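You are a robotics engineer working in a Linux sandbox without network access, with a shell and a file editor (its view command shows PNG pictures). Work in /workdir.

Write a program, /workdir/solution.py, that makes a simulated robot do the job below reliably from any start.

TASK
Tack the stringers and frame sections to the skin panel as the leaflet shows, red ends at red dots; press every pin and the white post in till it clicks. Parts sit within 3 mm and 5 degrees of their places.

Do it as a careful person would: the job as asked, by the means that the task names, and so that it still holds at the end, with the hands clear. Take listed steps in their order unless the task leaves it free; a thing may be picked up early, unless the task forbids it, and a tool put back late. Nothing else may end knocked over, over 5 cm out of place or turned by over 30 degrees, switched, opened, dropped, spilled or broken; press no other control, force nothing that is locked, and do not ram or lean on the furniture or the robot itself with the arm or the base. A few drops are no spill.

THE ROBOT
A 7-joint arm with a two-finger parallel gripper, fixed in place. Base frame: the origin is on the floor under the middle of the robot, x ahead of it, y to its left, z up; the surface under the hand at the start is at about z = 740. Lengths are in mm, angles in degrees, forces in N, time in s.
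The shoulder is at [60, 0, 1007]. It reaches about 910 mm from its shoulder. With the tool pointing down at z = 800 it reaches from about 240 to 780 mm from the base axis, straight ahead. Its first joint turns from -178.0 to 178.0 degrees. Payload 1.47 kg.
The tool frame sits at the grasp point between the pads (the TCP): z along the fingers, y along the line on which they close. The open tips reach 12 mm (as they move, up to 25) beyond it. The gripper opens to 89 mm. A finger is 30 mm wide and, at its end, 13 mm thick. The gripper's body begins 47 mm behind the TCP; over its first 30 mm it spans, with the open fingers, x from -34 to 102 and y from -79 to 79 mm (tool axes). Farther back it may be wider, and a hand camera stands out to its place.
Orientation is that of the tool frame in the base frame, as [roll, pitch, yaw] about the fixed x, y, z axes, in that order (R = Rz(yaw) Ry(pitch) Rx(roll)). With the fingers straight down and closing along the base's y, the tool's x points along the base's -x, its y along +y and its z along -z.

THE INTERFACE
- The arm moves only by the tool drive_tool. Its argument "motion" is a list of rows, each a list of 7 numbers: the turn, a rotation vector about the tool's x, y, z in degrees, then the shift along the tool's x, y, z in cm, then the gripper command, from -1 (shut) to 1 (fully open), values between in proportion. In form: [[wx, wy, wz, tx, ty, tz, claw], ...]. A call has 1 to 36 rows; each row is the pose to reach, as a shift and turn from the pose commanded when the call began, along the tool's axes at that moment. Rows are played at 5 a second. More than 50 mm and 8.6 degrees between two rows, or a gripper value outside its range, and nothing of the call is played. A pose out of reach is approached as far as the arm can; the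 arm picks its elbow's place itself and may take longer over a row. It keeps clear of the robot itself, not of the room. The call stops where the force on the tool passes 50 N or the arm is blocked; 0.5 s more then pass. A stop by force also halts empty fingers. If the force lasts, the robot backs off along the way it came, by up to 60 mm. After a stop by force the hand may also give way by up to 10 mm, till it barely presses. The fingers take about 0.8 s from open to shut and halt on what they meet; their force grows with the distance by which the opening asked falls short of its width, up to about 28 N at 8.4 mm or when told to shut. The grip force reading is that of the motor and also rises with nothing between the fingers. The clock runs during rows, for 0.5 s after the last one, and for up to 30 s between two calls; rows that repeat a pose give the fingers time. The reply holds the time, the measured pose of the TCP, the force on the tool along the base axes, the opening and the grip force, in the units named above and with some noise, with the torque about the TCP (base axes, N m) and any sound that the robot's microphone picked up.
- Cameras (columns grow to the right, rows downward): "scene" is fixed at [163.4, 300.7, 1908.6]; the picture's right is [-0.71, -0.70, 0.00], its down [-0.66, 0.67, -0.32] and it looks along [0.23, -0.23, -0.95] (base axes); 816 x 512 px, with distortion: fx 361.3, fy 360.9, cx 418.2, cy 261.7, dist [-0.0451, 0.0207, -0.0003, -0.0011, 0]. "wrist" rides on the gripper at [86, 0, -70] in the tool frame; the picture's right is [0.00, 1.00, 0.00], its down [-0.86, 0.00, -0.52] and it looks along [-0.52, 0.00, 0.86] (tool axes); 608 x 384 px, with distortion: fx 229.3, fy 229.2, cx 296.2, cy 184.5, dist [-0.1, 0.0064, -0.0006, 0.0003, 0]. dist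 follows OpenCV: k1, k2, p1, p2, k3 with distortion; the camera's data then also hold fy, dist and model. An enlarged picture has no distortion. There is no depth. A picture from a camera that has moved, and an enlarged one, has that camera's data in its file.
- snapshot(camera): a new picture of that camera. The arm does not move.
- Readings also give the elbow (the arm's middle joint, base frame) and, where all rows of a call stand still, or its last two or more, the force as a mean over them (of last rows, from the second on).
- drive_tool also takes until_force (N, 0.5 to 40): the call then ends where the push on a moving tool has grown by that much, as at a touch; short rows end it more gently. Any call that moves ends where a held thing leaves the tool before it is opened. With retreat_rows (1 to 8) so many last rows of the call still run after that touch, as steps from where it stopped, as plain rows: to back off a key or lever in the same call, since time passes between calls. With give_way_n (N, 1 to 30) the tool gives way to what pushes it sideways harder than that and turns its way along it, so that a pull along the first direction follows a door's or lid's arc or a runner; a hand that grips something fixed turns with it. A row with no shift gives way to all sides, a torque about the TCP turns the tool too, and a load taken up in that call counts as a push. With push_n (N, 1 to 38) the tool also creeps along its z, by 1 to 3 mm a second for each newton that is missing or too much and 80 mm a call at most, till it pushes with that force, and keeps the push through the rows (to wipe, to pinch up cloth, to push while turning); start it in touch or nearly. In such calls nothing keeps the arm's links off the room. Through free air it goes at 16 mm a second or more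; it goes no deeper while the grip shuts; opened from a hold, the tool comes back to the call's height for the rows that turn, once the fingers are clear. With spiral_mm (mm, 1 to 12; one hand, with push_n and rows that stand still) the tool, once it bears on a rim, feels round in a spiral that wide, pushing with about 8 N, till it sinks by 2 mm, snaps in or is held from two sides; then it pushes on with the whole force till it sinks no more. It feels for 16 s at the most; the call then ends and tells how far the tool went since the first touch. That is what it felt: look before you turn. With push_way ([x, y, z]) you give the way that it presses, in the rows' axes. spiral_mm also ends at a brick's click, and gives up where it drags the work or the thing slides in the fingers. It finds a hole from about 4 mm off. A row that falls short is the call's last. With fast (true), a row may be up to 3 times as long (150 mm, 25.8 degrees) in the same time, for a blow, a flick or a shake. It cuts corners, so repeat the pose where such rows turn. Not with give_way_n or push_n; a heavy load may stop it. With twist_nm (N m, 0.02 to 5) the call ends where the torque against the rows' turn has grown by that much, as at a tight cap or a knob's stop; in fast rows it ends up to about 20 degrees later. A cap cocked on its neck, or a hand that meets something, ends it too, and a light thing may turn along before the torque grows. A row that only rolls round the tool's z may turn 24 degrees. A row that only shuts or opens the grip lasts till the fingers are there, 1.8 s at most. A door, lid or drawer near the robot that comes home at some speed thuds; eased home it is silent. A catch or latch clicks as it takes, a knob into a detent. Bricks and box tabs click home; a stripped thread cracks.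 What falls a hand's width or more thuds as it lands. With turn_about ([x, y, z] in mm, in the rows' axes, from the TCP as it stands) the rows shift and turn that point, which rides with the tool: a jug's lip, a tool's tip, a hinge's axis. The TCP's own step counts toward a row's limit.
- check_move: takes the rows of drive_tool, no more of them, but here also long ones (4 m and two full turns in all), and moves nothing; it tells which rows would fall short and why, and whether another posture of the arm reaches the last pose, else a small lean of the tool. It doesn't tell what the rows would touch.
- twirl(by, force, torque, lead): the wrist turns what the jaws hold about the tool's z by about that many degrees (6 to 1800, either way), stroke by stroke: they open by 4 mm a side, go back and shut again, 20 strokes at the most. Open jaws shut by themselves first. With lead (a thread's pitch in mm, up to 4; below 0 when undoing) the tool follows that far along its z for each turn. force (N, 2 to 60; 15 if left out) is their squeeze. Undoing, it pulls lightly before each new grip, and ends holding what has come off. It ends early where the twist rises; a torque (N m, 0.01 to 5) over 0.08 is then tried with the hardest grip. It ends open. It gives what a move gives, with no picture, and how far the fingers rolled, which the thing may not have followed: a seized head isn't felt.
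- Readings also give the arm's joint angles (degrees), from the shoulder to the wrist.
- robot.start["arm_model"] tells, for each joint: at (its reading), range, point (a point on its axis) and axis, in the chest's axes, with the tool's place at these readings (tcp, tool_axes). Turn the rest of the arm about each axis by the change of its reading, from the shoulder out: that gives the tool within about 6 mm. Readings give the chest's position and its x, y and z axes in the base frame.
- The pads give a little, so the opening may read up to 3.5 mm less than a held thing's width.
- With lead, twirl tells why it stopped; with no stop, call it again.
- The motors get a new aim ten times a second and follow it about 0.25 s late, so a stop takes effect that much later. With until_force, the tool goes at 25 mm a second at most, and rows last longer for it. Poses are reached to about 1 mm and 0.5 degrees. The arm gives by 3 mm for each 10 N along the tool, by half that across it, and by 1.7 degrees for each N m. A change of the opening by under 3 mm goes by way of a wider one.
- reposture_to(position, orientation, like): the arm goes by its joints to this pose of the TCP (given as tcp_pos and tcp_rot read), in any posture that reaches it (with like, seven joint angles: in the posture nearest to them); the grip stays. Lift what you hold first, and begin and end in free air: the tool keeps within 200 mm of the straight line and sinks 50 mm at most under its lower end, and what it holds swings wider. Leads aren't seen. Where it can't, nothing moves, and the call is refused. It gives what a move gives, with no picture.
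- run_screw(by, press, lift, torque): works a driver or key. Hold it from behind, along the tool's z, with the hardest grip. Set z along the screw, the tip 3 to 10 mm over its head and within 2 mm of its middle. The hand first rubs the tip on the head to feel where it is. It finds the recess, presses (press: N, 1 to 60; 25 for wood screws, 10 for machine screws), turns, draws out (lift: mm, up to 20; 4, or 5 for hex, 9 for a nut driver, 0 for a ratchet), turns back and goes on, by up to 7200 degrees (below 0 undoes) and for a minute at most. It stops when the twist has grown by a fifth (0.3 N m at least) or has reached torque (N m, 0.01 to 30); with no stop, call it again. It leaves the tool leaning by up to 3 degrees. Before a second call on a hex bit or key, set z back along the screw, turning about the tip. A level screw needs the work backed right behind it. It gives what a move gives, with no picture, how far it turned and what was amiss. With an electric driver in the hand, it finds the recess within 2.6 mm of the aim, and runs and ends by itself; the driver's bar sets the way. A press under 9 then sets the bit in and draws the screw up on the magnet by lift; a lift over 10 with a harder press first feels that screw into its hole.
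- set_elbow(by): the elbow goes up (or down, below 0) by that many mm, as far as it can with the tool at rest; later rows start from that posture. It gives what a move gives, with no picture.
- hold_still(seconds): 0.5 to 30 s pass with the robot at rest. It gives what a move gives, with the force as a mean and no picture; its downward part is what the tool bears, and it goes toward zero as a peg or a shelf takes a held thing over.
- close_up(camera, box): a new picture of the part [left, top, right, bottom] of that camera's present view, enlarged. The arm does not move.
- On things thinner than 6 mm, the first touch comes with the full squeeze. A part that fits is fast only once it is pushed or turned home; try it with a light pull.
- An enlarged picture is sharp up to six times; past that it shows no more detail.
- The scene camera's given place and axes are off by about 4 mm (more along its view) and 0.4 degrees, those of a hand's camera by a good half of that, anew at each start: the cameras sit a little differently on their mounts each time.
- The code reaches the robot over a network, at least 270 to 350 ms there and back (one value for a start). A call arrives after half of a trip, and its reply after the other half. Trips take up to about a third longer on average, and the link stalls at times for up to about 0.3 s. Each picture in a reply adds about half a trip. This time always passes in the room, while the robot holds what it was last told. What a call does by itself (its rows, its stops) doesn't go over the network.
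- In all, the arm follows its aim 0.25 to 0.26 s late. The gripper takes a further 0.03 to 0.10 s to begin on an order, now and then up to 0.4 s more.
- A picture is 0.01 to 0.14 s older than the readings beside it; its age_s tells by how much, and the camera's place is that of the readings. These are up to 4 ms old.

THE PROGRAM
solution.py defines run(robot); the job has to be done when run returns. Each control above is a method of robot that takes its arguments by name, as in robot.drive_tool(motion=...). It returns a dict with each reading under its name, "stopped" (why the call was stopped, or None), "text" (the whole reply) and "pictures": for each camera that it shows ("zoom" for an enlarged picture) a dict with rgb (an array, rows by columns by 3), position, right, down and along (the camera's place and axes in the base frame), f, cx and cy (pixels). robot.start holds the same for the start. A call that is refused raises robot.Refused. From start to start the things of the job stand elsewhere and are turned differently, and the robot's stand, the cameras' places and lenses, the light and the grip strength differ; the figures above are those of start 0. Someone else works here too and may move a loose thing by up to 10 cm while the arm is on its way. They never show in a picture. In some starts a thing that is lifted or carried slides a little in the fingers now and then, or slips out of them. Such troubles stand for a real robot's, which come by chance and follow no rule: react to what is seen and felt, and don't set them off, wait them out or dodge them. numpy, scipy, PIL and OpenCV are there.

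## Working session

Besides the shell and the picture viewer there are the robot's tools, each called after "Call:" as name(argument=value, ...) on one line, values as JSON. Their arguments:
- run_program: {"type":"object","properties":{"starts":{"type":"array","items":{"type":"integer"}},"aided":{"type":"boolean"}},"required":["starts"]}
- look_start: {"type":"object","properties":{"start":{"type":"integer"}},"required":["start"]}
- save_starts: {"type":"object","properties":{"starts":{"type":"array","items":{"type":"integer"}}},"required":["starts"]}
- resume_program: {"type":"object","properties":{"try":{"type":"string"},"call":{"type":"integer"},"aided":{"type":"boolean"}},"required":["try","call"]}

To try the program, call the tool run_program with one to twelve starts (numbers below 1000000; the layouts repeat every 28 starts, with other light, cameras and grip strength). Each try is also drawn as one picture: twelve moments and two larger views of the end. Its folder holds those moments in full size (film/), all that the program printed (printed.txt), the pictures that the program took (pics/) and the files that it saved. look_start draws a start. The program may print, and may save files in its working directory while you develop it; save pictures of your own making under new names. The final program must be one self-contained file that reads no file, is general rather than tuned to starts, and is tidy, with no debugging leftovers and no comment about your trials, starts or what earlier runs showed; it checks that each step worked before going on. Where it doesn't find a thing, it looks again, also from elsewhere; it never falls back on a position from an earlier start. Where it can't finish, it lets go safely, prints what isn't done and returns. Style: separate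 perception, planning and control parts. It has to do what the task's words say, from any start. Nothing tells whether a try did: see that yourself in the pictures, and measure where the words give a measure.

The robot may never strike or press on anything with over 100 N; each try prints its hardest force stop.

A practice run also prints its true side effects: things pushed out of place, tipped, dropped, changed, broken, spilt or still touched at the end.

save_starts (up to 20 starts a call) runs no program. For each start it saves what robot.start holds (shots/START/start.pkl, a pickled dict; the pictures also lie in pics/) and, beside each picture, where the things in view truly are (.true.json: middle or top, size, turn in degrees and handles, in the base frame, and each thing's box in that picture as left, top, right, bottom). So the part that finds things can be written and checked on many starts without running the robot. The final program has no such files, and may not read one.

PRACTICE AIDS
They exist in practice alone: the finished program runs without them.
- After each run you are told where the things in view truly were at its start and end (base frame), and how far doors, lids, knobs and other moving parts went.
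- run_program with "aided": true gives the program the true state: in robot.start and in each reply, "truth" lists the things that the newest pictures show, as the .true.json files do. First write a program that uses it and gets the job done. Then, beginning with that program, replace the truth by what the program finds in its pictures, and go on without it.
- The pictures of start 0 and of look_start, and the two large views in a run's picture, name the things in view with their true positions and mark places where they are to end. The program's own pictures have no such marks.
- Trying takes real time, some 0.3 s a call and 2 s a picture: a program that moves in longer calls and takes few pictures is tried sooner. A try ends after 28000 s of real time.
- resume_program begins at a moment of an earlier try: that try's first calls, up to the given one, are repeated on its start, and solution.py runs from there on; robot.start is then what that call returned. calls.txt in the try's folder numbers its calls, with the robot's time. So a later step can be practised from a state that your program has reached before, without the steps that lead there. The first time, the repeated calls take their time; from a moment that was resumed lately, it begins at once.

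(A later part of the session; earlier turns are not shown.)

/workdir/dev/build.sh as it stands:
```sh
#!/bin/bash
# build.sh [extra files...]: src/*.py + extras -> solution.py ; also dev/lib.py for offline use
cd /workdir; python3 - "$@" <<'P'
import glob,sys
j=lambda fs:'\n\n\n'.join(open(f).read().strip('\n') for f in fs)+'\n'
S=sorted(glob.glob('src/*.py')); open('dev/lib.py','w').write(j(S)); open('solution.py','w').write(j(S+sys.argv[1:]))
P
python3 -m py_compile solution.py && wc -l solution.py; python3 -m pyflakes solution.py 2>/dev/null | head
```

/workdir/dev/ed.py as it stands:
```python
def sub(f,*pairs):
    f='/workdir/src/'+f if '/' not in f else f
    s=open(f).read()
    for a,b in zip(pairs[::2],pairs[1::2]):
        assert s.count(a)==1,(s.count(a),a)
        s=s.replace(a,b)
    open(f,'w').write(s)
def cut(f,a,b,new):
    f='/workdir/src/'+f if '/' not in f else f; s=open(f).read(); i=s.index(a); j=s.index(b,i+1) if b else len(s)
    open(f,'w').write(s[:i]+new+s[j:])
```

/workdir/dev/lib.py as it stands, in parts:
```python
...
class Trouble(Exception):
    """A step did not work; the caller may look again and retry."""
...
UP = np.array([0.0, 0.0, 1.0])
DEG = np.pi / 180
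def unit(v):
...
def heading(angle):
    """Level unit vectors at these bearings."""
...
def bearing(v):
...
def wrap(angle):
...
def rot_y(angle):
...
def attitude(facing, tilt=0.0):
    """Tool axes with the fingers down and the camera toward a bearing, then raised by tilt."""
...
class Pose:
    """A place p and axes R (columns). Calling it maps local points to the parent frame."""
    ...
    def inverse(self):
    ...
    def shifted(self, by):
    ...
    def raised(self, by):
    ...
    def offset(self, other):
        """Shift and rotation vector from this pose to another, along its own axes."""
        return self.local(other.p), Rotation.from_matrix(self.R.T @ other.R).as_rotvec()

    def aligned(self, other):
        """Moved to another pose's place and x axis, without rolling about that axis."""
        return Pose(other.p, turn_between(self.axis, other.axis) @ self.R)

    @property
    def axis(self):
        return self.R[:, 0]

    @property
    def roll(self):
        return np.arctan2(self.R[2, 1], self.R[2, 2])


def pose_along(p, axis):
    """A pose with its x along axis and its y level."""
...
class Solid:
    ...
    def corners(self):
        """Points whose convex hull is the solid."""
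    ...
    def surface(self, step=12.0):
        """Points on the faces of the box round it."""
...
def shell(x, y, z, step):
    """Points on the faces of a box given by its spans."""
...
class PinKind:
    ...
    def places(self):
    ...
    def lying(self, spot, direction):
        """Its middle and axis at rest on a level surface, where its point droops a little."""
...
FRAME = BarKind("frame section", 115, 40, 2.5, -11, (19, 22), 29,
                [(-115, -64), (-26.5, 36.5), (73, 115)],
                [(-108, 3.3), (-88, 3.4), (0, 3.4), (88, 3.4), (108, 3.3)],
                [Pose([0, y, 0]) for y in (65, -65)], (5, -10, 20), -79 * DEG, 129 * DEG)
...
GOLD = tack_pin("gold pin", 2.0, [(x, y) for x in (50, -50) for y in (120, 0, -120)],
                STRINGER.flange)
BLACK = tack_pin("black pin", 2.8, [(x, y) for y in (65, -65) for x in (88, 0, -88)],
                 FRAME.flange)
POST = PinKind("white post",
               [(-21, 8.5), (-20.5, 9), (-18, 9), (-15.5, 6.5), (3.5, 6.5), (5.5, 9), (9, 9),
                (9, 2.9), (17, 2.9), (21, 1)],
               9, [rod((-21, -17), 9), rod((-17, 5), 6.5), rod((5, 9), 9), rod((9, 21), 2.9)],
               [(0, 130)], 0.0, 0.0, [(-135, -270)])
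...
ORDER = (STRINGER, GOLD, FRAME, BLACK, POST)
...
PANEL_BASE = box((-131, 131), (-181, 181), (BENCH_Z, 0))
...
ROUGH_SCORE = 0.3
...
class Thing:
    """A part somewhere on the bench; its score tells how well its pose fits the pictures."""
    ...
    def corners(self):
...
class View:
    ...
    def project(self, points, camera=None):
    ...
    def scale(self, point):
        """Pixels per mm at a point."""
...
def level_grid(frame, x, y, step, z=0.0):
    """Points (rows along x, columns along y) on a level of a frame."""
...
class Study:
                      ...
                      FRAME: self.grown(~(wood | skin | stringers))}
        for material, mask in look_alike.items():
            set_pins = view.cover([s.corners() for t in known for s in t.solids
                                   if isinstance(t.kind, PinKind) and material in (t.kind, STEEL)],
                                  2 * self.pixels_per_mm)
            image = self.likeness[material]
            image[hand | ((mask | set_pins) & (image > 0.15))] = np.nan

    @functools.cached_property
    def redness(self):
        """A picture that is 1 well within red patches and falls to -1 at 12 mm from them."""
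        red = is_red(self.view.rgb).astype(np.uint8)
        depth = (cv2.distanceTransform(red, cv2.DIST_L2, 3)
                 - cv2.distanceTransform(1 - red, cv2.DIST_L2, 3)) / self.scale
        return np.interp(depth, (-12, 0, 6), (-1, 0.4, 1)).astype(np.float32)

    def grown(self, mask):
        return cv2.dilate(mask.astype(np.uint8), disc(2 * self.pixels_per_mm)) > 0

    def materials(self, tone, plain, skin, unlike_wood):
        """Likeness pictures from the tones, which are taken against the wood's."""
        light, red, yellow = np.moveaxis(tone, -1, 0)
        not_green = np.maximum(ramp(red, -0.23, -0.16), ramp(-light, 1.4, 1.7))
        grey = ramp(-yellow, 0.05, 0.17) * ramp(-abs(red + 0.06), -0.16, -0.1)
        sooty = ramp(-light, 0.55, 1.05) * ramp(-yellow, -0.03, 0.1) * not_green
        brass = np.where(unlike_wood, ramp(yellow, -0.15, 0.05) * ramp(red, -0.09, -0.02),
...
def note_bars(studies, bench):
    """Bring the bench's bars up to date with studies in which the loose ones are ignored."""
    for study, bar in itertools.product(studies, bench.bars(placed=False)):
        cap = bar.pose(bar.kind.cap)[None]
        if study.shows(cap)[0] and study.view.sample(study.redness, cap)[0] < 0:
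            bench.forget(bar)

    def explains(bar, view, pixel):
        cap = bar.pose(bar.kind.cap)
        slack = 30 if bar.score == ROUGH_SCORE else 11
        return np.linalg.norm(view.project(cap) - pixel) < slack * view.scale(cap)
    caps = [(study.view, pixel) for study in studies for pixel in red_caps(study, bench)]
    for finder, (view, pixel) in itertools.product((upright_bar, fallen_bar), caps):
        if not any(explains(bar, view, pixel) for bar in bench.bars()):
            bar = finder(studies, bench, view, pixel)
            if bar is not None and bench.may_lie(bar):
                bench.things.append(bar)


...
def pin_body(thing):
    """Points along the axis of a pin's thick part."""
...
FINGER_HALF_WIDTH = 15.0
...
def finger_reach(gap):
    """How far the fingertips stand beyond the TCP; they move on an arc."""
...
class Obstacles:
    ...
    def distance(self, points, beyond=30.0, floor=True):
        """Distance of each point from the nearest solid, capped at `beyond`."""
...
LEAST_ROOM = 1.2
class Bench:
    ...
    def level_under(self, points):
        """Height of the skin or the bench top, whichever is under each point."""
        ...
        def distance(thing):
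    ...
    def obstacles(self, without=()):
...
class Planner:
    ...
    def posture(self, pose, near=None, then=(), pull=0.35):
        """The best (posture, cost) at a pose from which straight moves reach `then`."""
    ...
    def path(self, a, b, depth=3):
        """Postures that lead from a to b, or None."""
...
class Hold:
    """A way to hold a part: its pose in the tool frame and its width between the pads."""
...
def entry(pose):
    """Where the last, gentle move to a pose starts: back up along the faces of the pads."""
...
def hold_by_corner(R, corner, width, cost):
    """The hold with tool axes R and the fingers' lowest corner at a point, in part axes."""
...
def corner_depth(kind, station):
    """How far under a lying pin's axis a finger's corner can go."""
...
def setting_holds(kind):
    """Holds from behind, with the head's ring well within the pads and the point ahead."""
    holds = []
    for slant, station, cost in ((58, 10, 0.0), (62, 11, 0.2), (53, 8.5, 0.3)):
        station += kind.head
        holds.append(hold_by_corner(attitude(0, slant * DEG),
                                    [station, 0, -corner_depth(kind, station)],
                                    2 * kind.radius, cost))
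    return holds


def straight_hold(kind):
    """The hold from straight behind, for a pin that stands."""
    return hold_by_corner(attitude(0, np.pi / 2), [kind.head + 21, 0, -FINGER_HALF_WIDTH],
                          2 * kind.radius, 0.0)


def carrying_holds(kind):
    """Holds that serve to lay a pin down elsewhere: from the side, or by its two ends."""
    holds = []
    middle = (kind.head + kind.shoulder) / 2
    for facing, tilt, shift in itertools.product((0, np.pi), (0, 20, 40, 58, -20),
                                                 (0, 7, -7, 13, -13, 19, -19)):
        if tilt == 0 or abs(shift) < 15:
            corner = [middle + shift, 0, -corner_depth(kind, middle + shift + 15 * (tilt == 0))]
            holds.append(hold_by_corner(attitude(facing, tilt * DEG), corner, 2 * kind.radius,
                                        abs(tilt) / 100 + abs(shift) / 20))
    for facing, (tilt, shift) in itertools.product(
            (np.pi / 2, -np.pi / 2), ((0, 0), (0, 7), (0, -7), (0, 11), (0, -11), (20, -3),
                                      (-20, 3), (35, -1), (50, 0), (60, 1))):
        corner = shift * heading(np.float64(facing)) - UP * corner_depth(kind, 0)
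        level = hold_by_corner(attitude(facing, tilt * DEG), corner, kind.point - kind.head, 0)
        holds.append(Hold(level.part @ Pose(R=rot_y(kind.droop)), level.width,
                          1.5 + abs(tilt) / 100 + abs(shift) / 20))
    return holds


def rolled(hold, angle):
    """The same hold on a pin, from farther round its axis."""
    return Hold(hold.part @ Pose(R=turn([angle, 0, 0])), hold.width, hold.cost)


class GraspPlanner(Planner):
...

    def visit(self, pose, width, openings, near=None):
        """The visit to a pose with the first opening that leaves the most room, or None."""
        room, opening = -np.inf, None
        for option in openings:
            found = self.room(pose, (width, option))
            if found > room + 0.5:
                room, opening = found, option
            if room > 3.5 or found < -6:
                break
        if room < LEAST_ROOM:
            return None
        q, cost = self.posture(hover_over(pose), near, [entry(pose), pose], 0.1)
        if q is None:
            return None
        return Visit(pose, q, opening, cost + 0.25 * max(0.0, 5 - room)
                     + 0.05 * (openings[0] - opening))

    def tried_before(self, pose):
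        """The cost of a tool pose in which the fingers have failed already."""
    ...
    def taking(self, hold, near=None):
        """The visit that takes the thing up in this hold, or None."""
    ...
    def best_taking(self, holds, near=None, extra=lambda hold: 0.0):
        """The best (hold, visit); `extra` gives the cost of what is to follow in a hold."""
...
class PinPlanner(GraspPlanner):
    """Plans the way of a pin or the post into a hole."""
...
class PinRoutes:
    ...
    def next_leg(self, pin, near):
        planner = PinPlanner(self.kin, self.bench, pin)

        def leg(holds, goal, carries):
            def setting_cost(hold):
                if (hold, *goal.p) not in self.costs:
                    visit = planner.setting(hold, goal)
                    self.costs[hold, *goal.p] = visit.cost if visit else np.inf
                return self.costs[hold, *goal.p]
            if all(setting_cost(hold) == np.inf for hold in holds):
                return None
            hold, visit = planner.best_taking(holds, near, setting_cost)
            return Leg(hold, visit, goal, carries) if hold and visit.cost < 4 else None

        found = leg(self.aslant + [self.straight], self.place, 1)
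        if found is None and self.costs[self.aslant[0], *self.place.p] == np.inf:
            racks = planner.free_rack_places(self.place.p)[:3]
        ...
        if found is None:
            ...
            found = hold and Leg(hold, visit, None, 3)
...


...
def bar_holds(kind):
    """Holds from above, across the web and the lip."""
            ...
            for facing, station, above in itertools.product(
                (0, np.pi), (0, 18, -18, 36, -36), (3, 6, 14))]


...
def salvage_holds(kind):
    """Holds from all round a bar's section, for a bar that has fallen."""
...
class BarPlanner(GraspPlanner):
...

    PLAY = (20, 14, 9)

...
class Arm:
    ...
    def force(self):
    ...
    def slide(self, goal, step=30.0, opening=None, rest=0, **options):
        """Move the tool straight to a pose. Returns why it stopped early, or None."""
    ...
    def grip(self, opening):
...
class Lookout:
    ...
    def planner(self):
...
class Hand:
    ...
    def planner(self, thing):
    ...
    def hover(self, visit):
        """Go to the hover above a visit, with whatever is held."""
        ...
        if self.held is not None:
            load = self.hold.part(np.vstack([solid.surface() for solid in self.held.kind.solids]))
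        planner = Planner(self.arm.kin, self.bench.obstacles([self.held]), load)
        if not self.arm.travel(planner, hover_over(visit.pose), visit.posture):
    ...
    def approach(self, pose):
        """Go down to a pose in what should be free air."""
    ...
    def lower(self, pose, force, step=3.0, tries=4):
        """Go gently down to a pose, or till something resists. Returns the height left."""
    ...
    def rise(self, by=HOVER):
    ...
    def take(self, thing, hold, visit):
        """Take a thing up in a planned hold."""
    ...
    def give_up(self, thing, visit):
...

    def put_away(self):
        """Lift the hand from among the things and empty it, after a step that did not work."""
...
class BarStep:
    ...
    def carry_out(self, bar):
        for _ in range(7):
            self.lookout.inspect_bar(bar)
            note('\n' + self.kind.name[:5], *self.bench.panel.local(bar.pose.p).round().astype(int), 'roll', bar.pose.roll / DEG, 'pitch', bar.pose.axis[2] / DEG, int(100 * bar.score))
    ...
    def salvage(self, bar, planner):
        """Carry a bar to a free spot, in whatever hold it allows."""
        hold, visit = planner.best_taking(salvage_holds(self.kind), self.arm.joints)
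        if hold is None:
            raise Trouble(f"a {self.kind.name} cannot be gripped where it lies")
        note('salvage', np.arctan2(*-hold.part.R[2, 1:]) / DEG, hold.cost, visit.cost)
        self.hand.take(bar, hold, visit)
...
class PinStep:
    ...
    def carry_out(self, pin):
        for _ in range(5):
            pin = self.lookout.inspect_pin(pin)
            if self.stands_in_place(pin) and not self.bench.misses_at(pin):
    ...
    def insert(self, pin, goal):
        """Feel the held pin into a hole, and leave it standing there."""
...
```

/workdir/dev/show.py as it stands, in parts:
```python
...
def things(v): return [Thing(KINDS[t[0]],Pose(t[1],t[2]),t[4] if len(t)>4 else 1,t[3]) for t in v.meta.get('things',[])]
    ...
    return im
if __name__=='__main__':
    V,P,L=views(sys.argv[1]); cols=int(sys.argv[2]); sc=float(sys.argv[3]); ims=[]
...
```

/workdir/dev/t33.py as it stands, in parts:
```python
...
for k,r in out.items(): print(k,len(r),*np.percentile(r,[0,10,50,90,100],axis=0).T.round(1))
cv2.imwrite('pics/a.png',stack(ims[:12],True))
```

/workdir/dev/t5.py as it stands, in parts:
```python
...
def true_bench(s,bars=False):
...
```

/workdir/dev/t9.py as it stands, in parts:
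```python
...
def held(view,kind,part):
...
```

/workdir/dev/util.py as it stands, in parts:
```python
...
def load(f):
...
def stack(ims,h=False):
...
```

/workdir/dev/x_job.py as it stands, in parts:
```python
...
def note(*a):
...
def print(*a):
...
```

```bash
cd /workdir; cat > /tmp/e3.py <<'E'
import sys; sys.path.insert(0,'dev')
from ed import *
sub('src/32_bars.py','''        cap = bar.pose(bar.kind.cap)
        slack = 30 if bar.score == ROUGH_SCORE else 11
        return np.linalg.norm(view.project(cap) - pixel) < slack * view.scale(cap)
''','''        cap = bar.pose(bar.kind.cap - [(0, 0, 0), (4, 0, 10)])
        slack = 30 if bar.score == ROUGH_SCORE else 11
        return (np.linalg.norm(view.project(cap) - pixel, axis=1) < slack * view.scale(cap)).any()
''')
sub('src/50_grasps.py','''    holds = []
    middle = (kind.head + kind.shoulder) / 2
    for facing, tilt, shift in itertools.product((0, np.pi), (0, 20, 40, 58, -20),
                                                 (0, 7, -7, 13, -13, 19, -19)):
        if tilt == 0 or abs(shift) < 15:
            corner = [middle + shift, 0, -corner_depth(kind, middle + shift + 15 * (tilt == 0))]
            holds.append(hold_by_corner(attitude(facing, tilt * DEG), corner, 2 * kind.radius,
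                                        abs(tilt) / 100 + abs(shift) / 20))
    for facing, (tilt, shift) in itertools.product(
            (np.pi / 2, -np.pi / 2), ((0, 0), (0, 7), (0, -7), (0, 11), (0, -11), (20, -3),
                                      (-20, 3), (35, -1), (50, 0), (60, 1))):
        corner = shift * heading(np.float64(facing)) - UP * corner_depth(kind, 0)
        level = hold_by_corner(attitude(facing, tilt * DEG), corner, kind.point - kind.head, 0)
        holds.append(Hold(level.part @ Pose(R=rot_y(kind.droop)), level.width,
                          1.5 + abs(tilt) / 100 + abs(shift) / 20))
    return holds
''','''    holds = []
    middle = (kind.head + kind.shoulder) / 2
    for facing, tilt, shift, above in itertools.product(
            (0, np.pi), (0, 20, 40, 58, -20), (0, 7, -7, 13, -13, 19, -19, 25, -25), (0, 3.2)):
        if tilt == 0 or abs(shift) < 15:
            depth = corner_depth(kind, middle + shift + 15 * (tilt == 0)) - above
            holds.append(hold_by_corner(attitude(facing, tilt * DEG), [middle + shift, 0, -depth],
                                        2 * kind.radius, abs(tilt) / 100 + abs(shift) / 20 + above / 2))
    for facing, (tilt, shift), above in itertools.product(
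            (np.pi / 2, -np.pi / 2), [(0, shift) for shift in (0, 7, -7, 11, -11, 13.5, -13.5)]
            + [(20, -3), (-20, 3), (35, -1), (50, 0), (60, 1)], (0, 3.2)):
        corner = shift * heading(np.float64(facing)) - UP * (corner_depth(kind, 0) - above)
        level = hold_by_corner(attitude(facing, tilt * DEG), corner, kind.point - kind.head, 0)
        holds.append(Hold(level.part @ Pose(R=rot_y(kind.droop)), level.width,
                          1.5 + abs(tilt) / 100 + abs(shift) / 20 + above / 2))
    return holds
''')
E
python3 /tmp/e3.py; dev/build.sh; cat > dev/t31.py <<'E'
import sys,time; sys.path.insert(0,'dev')
from lib import *; from util import *; from t5 import true_bench
def dropped(b,kind,rng,zone=False):
    P=b.panel; ob=b.obstacles(); a=np.arange(12)*np.pi/6
    pts=np.array([(s,r*np.cos(t),r*np.sin(t)) for s in np.linspace(kind.head,kind.point,18) for r in [np.interp(s,*np.array(kind.outline).T)] for t in a])
    def make(p,yaw):
        lv=b.level_under(p)
        for up in (0,2,2.5):
            pose=pose_along(*kind.lying(np.r_[p[:2],lv+up],heading(np.float64(yaw))))
            if ob.distance(pose(pts),floor=False).min()>-0.15:
                body=pin_body(Thing(kind,pose))
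                if (b.level_under(body[1:-1])==lv).all() and (up==0 or (ob.distance(body-6*UP)<1.6).mean()>.7): return pose
                return None
    while True:
        p=P([rng.uniform(-125,125),rng.uniform(-175,175),0]) if not zone else P([rng.uniform(-180,200),rng.uniform(-480,480),0])
        yaw=rng.uniform(0,7); pose=make(p,yaw)
        if pose: break
    if rng.random()<.7:
        d=heading(np.float64(yaw+np.pi/2))
        for _ in range(60):
            n=make(p+d,yaw)
            if n: p,pose=p+d,n; continue
            if rng.random()<.03: break
            for sg in (1,-1):
                q=p+d*.5; n=make(q,yaw+sg*.04)
                if n: p,yaw,pose=q,yaw+sg*.04,n; break
            else: break
    return Thing(kind,pose)
def states(s,N,rng):
    kin,b,q=true_bench(s); P=b.panel; loose=b.things
    for kind in (GOLD,BLACK,POST):
        for it in range(N):
            n=rng.integers(len(kind.places)); b.things=[t for t in loose if ORDER.index(t.kind)>=ORDER.index(kind)]
            for k in ORDER[:ORDER.index(kind)]: b.things+=[Thing(k,P@p,placed=True) for p in k.places]
            b.things+=[Thing(kind,P@p,placed=True) for p in kind.places[:n]]
            pin=dropped(b,kind,rng,it%4==0); b.things.append(pin); yield kin,b,q,pin,it%4==0
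if __name__=='__main__':
    rng=np.random.default_rng(0); out=[]
    for s in map(int,sys.argv[2:]):
        for kin,b,q,pin,zone in states(s,60,rng):
            t0=time.time(); g=PinPlanner(kin,b,pin); h,v=g.best_taking(carrying_holds(pin.kind),q)
            out.append(dict(s=s,kind=pin.kind.name,zone=zone,w=h and round(h.width),t=time.time()-t0,panel=(b.panel.p,b.panel.R),things=[(t.kind.name,t.pose.p,t.pose.R,t.placed) for t in b.things]))
    pickle.dump(out,open(sys.argv[1],'wb'))
E
cat > dev/t35.py <<'E'
import sys,collections; sys.path.insert(0,'dev')
from lib import *; from util import *; from show import KINDS
M=sum((pickle.load(open(f,'rb')) for f in sys.argv[1:]),[])
c=collections.Counter((m['kind'][:5],'table' if m['zone'] else 'panel','X' if m['w'] is None else 'E' if m['w']>25 else 'S' if m['w']>0 else 'drag') for m in M); print(*sorted(c.items())); print(max(m['t'] for m in M))
ims=[]
for k in (GOLD,BLACK,POST):
    im=np.full((500,600,3),255,np.uint8); px=lambda p:np.round((np.c_[-p[:,1],-p[:,0]]*1.45+[300,250])*8).astype(np.int32)
    def dr(t,c):
        for s in t.solids: cv2.polylines(im,[cv2.convexHull(px(s.corners()))],True,c,1,cv2.LINE_AA,3)
    cv2.polylines(im,[cv2.convexHull(px(PANEL_BASE.corners()))],True,(0,150,0),1,cv2.LINE_AA,3)
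    for kk in ORDER[:ORDER.index(k)+1]:
        for p in kk.places: dr(Thing(kk,p),(150,150,150))
    for m in M:
        if m['kind']==k.name and m['w'] is None: dr(Thing(k,Pose(*m['panel']).inverse()@Pose(*m['things'][-1][1:3])),(0,0,255))
    ims.append(im)
cv2.imwrite('pics/a.png',cv2.resize(stack(ims,True),None,fx=.85,fy=.85,interpolation=cv2.INTER_AREA))
E
python3 dev/t31.py /tmp/mc0.pkl 0 & python3 dev/t31.py /tmp/mc2.pkl 2; wait; python3 dev/t35.py /tmp/mc0.pkl /tmp/mc2.pkl
```

```text
2693 solution.py
(('black', 'panel', 'E'), 2) (('black', 'panel', 'S'), 70) (('black', 'panel', 'X'), 18) (('black', 'table', 'E'), 6) (('black', 'table', 'S'), 22) (('black', 'table', 'X'), 2) (('gold ', 'panel', 'E'), 12) (('gold ', 'panel', 'S'), 60) (('gold ', 'panel', 'X'), 18) (('gold ', 'table', 'E'), 2) (('gold ', 'table', 'S'), 26) (('gold ', 'table', 'X'), 2) (('white', 'panel', 'E'), 11) (('white', 'panel', 'S'), 56) (('white', 'panel', 'X'), 23) (('white', 'table', 'E'), 5) (('white', 'table', 'S'), 22) (('white', 'table', 'X'), 3)
15.691838502883911
```

View /workdir/pics/a.png

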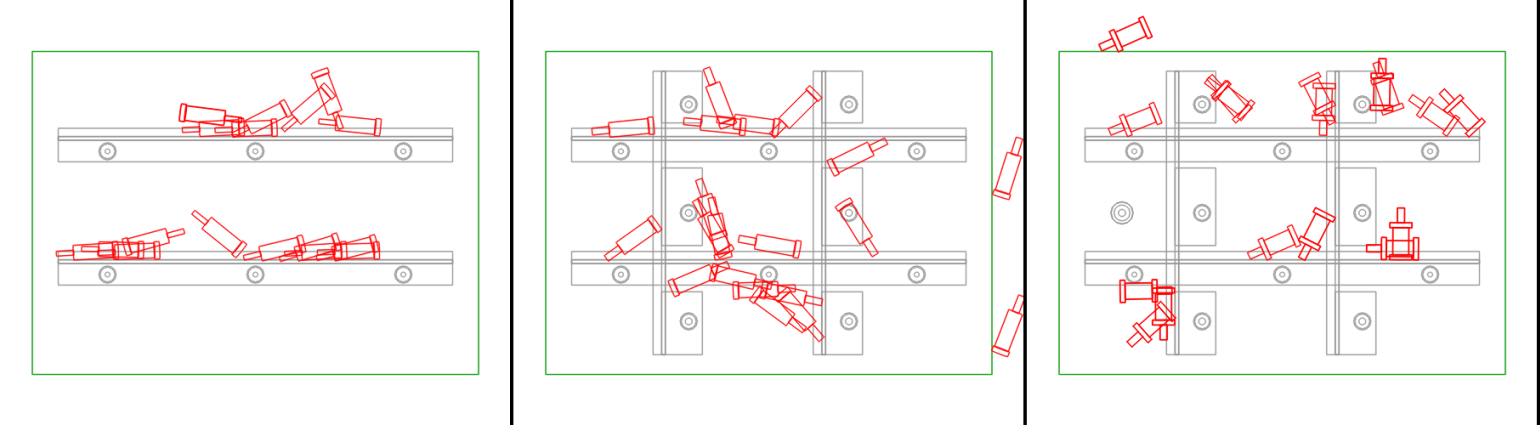

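```bash
cd /workdir; cat > src/57_shoving.py <<'E'
@dataclass
class Shove:
    """A short move of a thing over the surface, by the tool's `stroke` from a visit.

    The thing is pinched if the visit has an opening, else it is under the shut fingertips.
    """
    visit: Visit
    stroke: np.ndarray
    result: Pose


class ShovePlanner(GraspPlanner):
    """Plans how to get a thing out of a spot that is too tight for any hold."""

    def __init__(self, kinematics, bench, thing):
        super().__init__(kinematics, bench, thing)
        kind = thing.kind
        self.rolls = isinstance(kind, PinKind)
        if self.rolls:
            stations = np.arange(kind.head + 1, kind.shoulder - 3, 3)
            self.ridge = (thing.pose(stations[:, None] * [1, 0, 0])
                          + np.interp(stations, *np.array(kind.outline).T)[:, None] * UP)
            self.holds = [hold for hold in carrying_holds(kind) if hold.part.R[2, 2] < -0.99]
            self.pinches = [end_hold(kind, facing, 0, shift, above) for shift, facing, above in
                            itertools.product((7, -7, 11, -11, 14, -14, 16, -16, 17.5, -17.5),
                                              (np.pi / 2, -np.pi / 2), (0, 3.2))]
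        else:
            corner = max(kind.section[::-1], key=lambda corner: round(thing.pose(corner)[2]))
            self.ridge = thing.pose(corner + np.arange(-15, 21, 5)[:, None] * [1, 0, 0])
            self.holds = bar_holds(kind) if thing.upright else salvage_holds(kind)
            self.pinches = []

    def ease(self, pose):
        """2 if the thing could be taken up from a pose, 1 if only pinched there, else 0."""
        def fits(hold):
            tool = hold.tool(pose)
            return (tool.R[2, 2] < -0.65 and self.room(tool, [hold.width + 12]) > 2
                    and self.posture(tool)[0] is not None)
        if self.thing_free(pose, 45 * UP) and any(map(fits, self.holds)):
            return 2
        return int(any(map(fits, self.pinches)))

    def pads_on_top(self, slip):
        """Poses of the shut fingertips on the ridge that stay on it while it slips under them."""
        options = []
        for along, quarter in itertools.product((self.bench.panel, self.thing.pose), range(4)):
            R = attitude(bearing(along.axis) + quarter * np.pi / 2)
            middles = level_grid(Pose(self.ridge.mean(0), R), (-30, 30), (-30, 30), 2).reshape(-1, 3)
            inside = [((FINGER_HALF_WIDTH, 13) - abs((ridge - middles[:, None]) @ R)[..., :2]).min(-1)
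                      for ridge in (self.ridge, self.ridge + slip)]
            margin = np.sort(np.minimum(*inside), 1)[:, -3]
            middles[:, 2] = np.where(inside[0] > -2, self.ridge[:, 2], 0).max(1)
            rim = shell((-FINGER_HALF_WIDTH, FINGER_HALF_WIDTH), (-13, 13), (0, 0), 4) @ R.T
            useful = np.nonzero(margin > -1.5)[0]
            room = np.min([self.obstacles.distance(middles[useful, None] + rim + height * UP, 6)
                           for height in (0, 7, 25)], (0, 2)) if len(useful) else []
            options += [(min(margin[i], 6) + min(space, 3), Pose(middles[i] + finger_reach(0) * UP, R))
                        for i, space in zip(useful, room) if space > LEAST_ROOM]
        return [pose for _, pose in sorted(options, key=lambda option: -option[0])]

    def shoving(self, near):
        """The shortest Shove that makes the thing easier to get at, or None."""
        pose = self.thing.pose
        level = pose_along(pose.p, pose.axis * [1, 1, 0] + 1e-6)
        shifts = [length * heading(bearing(self.bench.panel.axis) + angle) for length in (12, 18, 26, 38)
                  for angle in np.arange(16) * np.pi / 8]
        if not self.rolls and self.thing.upright:
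            shifts = [shift for shift in shifts if shift @ level.R[:, 1] < 0]
        eases = [self.ease(pose.shifted(shift)) if self.thing_free(pose, shift) else 0
                 for shift in shifts]
        pinches = [visit for visit in (self.taking(hold, near) for hold in self.pinches)
                   if visit and visit.cost < 4]

        def hand_free(start, stroke, gap):
            return all(self.room(start.shifted(t * stroke), [gap]) > LEAST_ROOM for t in (0.3, 0.6, 1))
        for index in np.argsort(-np.array(eases), kind="stable"):
            shift = shifts[index]
            if eases[index] <= min(self.ease(pose), 1):
                return None
            for visit in pinches:
                if hand_free(visit.pose, shift, visit.opening):
                    return Shove(visit, shift, pose.shifted(shift))
            stroke = shift + self.rolls * level.R[:, 1] * (shift @ level.R[:, 1])
            for start in self.pads_on_top(shift - stroke)[:400:5]:
                visit = hand_free(start, stroke, 0) and self.visit(start, 0, [0], near)
                if visit and visit.cost + self.tried_before(start) < 4:
                    return Shove(visit, stroke, pose.shifted(shift))
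        return None
E
cat > /tmp/e4.py <<'E'
import sys; sys.path.insert(0,'dev')
from ed import *
cut('src/50_grasps.py','def carrying_holds','def rolled','''def end_hold(kind, facing, tilt, shift, above):
    """A hold on a lying pin by its two ends; `shift` is across it, `above` off the surface."""
    corner = shift * heading(facing) - UP * (corner_depth(kind, 0) - above)
    level = hold_by_corner(attitude(facing, tilt * DEG), corner, kind.point - kind.head, 0)
    return Hold(level.part @ Pose(R=rot_y(kind.droop)), level.width,
                1.5 + abs(tilt) / 100 + abs(shift) / 20 + above / 2)


def carrying_holds(kind):
    """Holds that serve to lay a pin down elsewhere: from the side, or by its two ends."""
    holds = []
    middle = (kind.head + kind.shoulder) / 2
    for facing, tilt, shift, above in itertools.product(
            (0, np.pi), (0, 20, 40, 58, -20), (0, 7, -7, 13, -13, 19, -19, 25, -25), (0, 3.2)):
        if tilt == 0 or abs(shift) < 15:
            depth = corner_depth(kind, middle + shift + 15 * (tilt == 0)) - above
            cost = abs(tilt) / 100 + abs(shift) / 20 + above / 2 + (abs(shift) > 20)
            holds.append(hold_by_corner(attitude(facing, tilt * DEG), [middle + shift, 0, -depth],
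                                        2 * kind.radius, cost))
    return holds + [end_hold(kind, facing, tilt, shift, above)
                    for facing, above in itertools.product((np.pi / 2, -np.pi / 2), (0, 3.2))
                    for tilt, shift in ((0, 0), (0, 7), (0, -7), (0, 11), (0, -11), (20, -3),
                                        (-20, 3), (35, -1), (50, 0), (60, 1))]


''')
sub('src/50_grasps.py','''    def visit(self, pose, width, openings, near=None):''','''    def thing_free(self, pose, way):
        """Whether the thing can go some way from a pose, and get no deeper into anything."""
        steps = np.linspace(0, 1, int(np.linalg.norm(way) / 2) + 2)[:, None, None]
        room = self.obstacles.distance(pose(self.thing.kind.hull) + steps * way, 2, floor=False).min(1)
        return room.min() > min(room[0], 0) - 0.4

    def visit(self, pose, width, openings, near=None):''',
'''        planner = PinPlanner(self.kin, self.bench, pin)

''','''        planner = PinPlanner(self.kin, self.bench, pin)
        if not planner.thing_free(pin.pose, 45 * UP):
            return None

''')
sub('src/10_drawing.py','''    @property
    def places(self):
        return [Pose([x, y, self.seat''','''    @functools.cached_property
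    def hull(self):
        """Points all over its thick part."""
        stations = np.linspace(self.head + 0.5, self.shoulder - 0.5, 11)
        return np.array([(s, r * np.cos(a), r * np.sin(a)) for a in np.arange(12) * np.pi / 6
                         for s, r in zip(stations, np.interp(stations, *np.array(self.outline).T))])

    @property
    def places(self):
        return [Pose([x, y, self.seat''','''    @property
    def section(self):''','''    @functools.cached_property
    def hull(self):
        """Points all over it."""
        return np.vstack([solid.surface() for solid in self.solids])

    @property
    def section(self):''')
sub('src/55_righting.py','PLAY = (20, 14, 9)','PLAY = (20, 14, 9, 6)','(3, 6, 14))]','(3, 6, 14) + (20,) * (kind is FRAME))]')
sub('src/75_hands.py','''            load = self.hold.part(np.vstack([solid.surface() for solid in self.held.kind.solids]))
''','''            load = self.hold.part(np.vstack([solid.surface() for solid in self.held.kind.solids]))
''','''    def put_away(self):''','''    def shove(self, thing):
        """Move a thing a little over the surface, to where it can be taken up."""
        arm = self.arm
        shove = ShovePlanner(arm.kin, self.bench, thing).shoving(arm.joints)
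        if shove is None:
            raise Trouble(f"a {thing.kind.name} cannot be gripped where it lies")
        visit = shove.visit
        note('shove', visit.opening, *(shove.stroke @ self.bench.panel.R)[:2])
        self.bench.failed_grips.append(visit.pose)
        arm.grip(visit.opening)
        self.hover(visit)
        self.approach(entry(visit.pose))
        if visit.opening:
            if self.lower(visit.pose, 4, 4) > 1.5:
                self.give_up(thing, visit)
            arm.grip(0)
            start = arm.aim.raised(0.5)
        else:
            touch = self.lower(visit.pose.raised(-4), 3, 2, tries=2) - 4
            if abs(touch) > 3:
                self.give_up(thing, visit)
            start = visit.pose.raised(touch - 1.5)
            arm.slide(start, 2, until_force=15)
        note(arm.gap, arm.force[2])
        arm.slide(start.shifted(shove.stroke), 3, until_force=15)
        note(arm.gap, *arm.force)
        arm.grip(visit.opening)
        self.rise()
        thing.pose = shove.result

    def put_away(self):''',
'''        hold, visit = planner.best_taking(salvage_holds(self.kind), self.arm.joints)
        if hold is None:
            raise Trouble(f"a {self.kind.name} cannot be gripped where it lies")
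''','''        hold, visit = planner.best_taking(salvage_holds(self.kind), self.arm.joints)
        if hold is None:
            return self.hand.shove(bar)
''','''                raise Trouble(f"a {self.kind.name} cannot be gripped where it lies")
            self.hand.take(pin''','''                self.hand.shove(pin)
                continue
            self.hand.take(pin''','''        for _ in range(5):
            pin =''','''        for _ in range(7):
            pin =''')
E
python3 /tmp/e4.py; dev/build.sh; cat > dev/t36.py <<'E'
import sys,time; sys.path.insert(0,'dev')
from lib import *; from util import *; from t5 import true_bench; from show import KINDS
M=pickle.load(open(sys.argv[1],'rb')); kin,b,q=true_bench(M[0]['s']); out=[]; worst=0
for m in M:
    b.things=[Thing(KINDS[t[0]],Pose(t[1],t[2]),1,t[3]) for t in m['things']]; pin=b.things[-1]; tag=''
    g=PinPlanner(kin,b,pin)
    if m['w'] and g.thing_free(pin.pose,45*UP) and m['t']<1.5: continue
    for _ in range(3):
        g=PinPlanner(kin,b,pin)
        if g.thing_free(pin.pose,45*UP) and g.best_taking(carrying_holds(pin.kind),q)[0]: tag+='.'; break
        t0=time.time(); sh=ShovePlanner(kin,b,pin).shoving(q); worst=max(worst,time.time()-t0)
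        if sh is None: tag+='X'; break
        tag+='P' if sh.visit.opening else 'D'; pin.pose=sh.result
    m['w']=None if tag[-1]!='.' else m['w'] if tag=='.' else -1
    if tag!='.': out.append(pin.kind.name[0]+tag)
print(*out,worst); pickle.dump(M,open(sys.argv[1]+'2','wb'))
E
python3 dev/t36.py /tmp/mc0.pkl & python3 dev/t36.py /tmp/mc2.pkl; wait; python3 dev/t35.py /tmp/mc0.pkl2 /tmp/mc2.pkl2 >/dev/null
```

```text
2839 solution.py
gP. gX gP. gX gDD. gD. gP. gD. gD. gX gDP. gD. gDP. bP. bD. bD. bD. bD. bX bD. bD. bD. bX bD. bD. bX bX wP. wD. wD. wDX wD. wD. wD. wX wD. wDP. wD. wDP. wD. wD. wX 19.524946689605713
Still running in the background as job /tmp/bash_jobs.1000/7c4930e69422 (pid 7929).
```

View /workdir/pics/a.png

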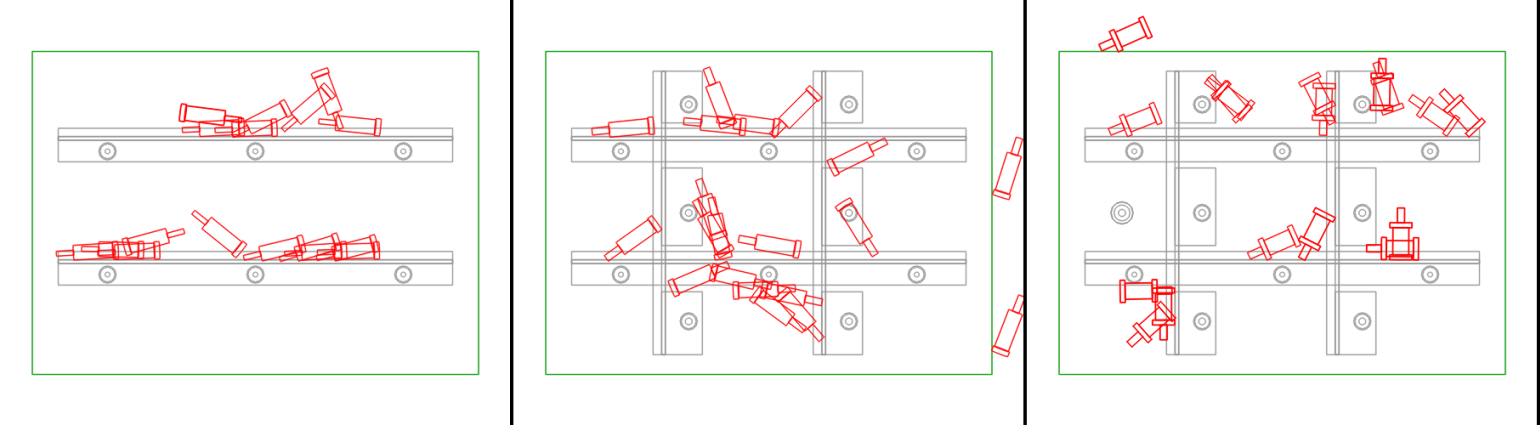

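```bash
cat /tmp/bash_jobs.1000/7c4930e69422/stdout | tail -1; cat /tmp/bash_jobs.1000/7c4930e69422/stderr | tail -5
```

```text
gD. gX gX gD. gDD. gD. gP. gX gX gD. gDP. gD. gP. bD. bX bX bP. bD. bD. bDD. bX bD. bP. bD. bX bD. bX bD. bD. bD. bX wD. wD. wD. wD. wD. wX wD. wDP. wD. wDP. wD. wD. wX wP. wP. wP. wD. wX wDP. 38.31761288642883
```

View /workdir/pics/a.png

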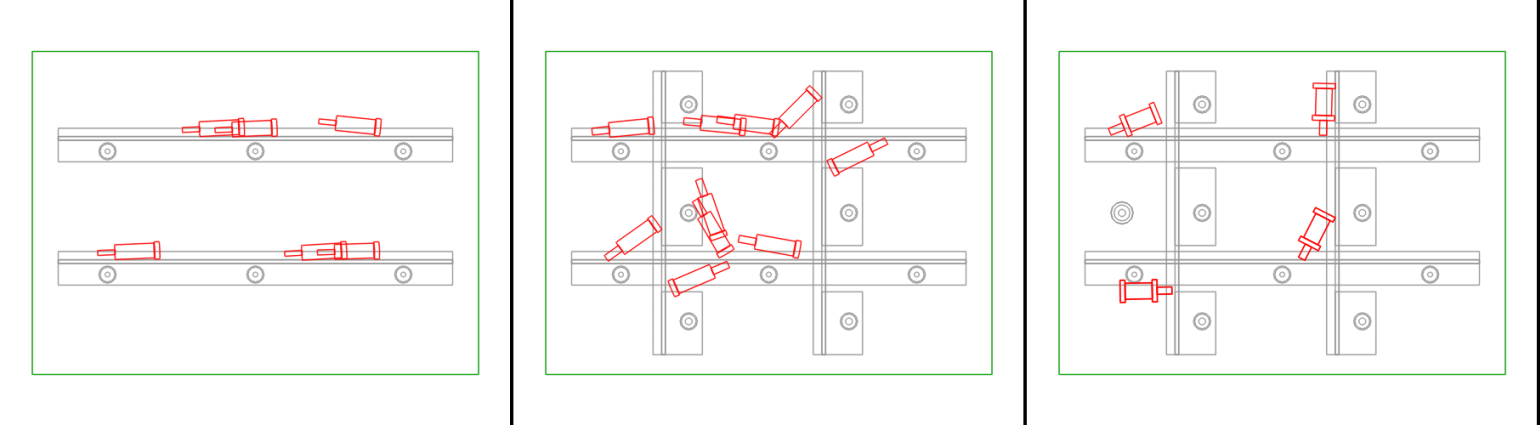

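```bash
cd /workdir; cat > /tmp/e5.py <<'E'
import sys; sys.path.insert(0,'dev')
from ed import *
sub('src/57_shoving.py','''            self.pinches = [end_hold(kind, facing, 0, shift, above) for shift, facing, above in
                            itertools.product((7, -7, 11, -11, 14, -14, 16, -16, 17.5, -17.5),
                                              (np.pi / 2, -np.pi / 2), (0, 3.2))]
''','''            askew = wrap(4 * (bearing(bench.panel.axis) - bearing(thing.pose.axis))) / 4
            askew *= abs(askew) < 12 * DEG
            self.pinches = [end_hold(kind, askew + facing, 0, side * shift, above)
                            for shift in (7, 11, 13, 15, 16, 17, 18, 19) for side in (1, -1)
                            for facing in (np.pi / 2, -np.pi / 2) for above in (0, 3.2)]
''')
cut('src/57_shoving.py','    def shoving(self, near):',None,'''    def shifts(self):
        """Free level shifts of the thing that make it easier to get at, the best first."""
        pose, lesser = self.thing.pose, []
        for length, angle in itertools.product((12, 18, 26, 38), np.arange(16) * np.pi / 8):
            shift = length * heading(bearing(self.bench.panel.axis) + angle)
            topples = not self.rolls and self.thing.upright and shift @ pose.R[:, 1] > 0
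            if not topples and self.thing_free(pose.raised(1.8), shift):
                ease = self.ease(pose.shifted(shift))
                if ease == 2:
                    yield shift
                elif ease == 1:
                    lesser.append(shift)
        yield from lesser

    def shoving(self, near):
        """The best Shove, or None. A pin that is dragged crosswise rolls, at half the pace."""
        def hand_free(start, stroke, gap):
            return all(self.room(start.shifted(t * stroke), [gap]) > LEAST_ROOM for t in (0.3, 0.6, 1))
        pinches = [visit for visit in (self.taking(hold, near) for hold in self.pinches)
                   if visit and visit.cost < 4]
        across = unit(np.cross(UP, self.thing.pose.axis))
        for shift in self.shifts():
            result = self.thing.pose.shifted(shift)
            for visit in pinches:
                if hand_free(visit.pose, shift, visit.opening):
                    return Shove(visit, shift, result)
            stroke = shift + self.rolls * across * (shift @ across)
            for start in self.pads_on_top(shift - stroke)[:400:5]:
                visit = hand_free(start, stroke, 0) and self.visit(start, 0, [0], near)
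                if visit and visit.cost + self.tried_before(start) < 4:
                    return Shove(visit, stroke, result)
        return None
''')
E
python3 /tmp/e5.py; dev/build.sh; sed -i "s/    if m\['w'\] and g.thing_free.*/    if m['w'] is not None: continue/" dev/t36.py; cp /tmp/mc0.pkl2 /tmp/mcA.pkl; cp /tmp/mc2.pkl2 /tmp/mcB.pkl; timeout 550 python3 dev/t36.py /tmp/mcA.pkl & timeout 550 python3 dev/t36.py /tmp/mcB.pkl; wait; ALL=1 dev/notes.sh 044_start9 >/dev/null; grep -o 'press [^;]*snap @[0-9]*' runs/044_start9/notes.txt | awk '{print $NF}' | tr '\n' ' '; grep -o 'bar [^;]*' runs/044_start9/notes.txt
```

```text
2845 solution.py
gP. gP. gP. bX bX bX bX wDDP wX wX 17.54676365852356
gX gP. gP. gP. bX bX bX bDPP bX bX wX wX wX 34.23439311981201
@146 @186 @228 @272 @313 @380 @479 @519 @587 @651 @717 @784 @863 bar 1.1 @72
bar 6.6 @98
bar 0.6 @406
bar 0.5 @433
```

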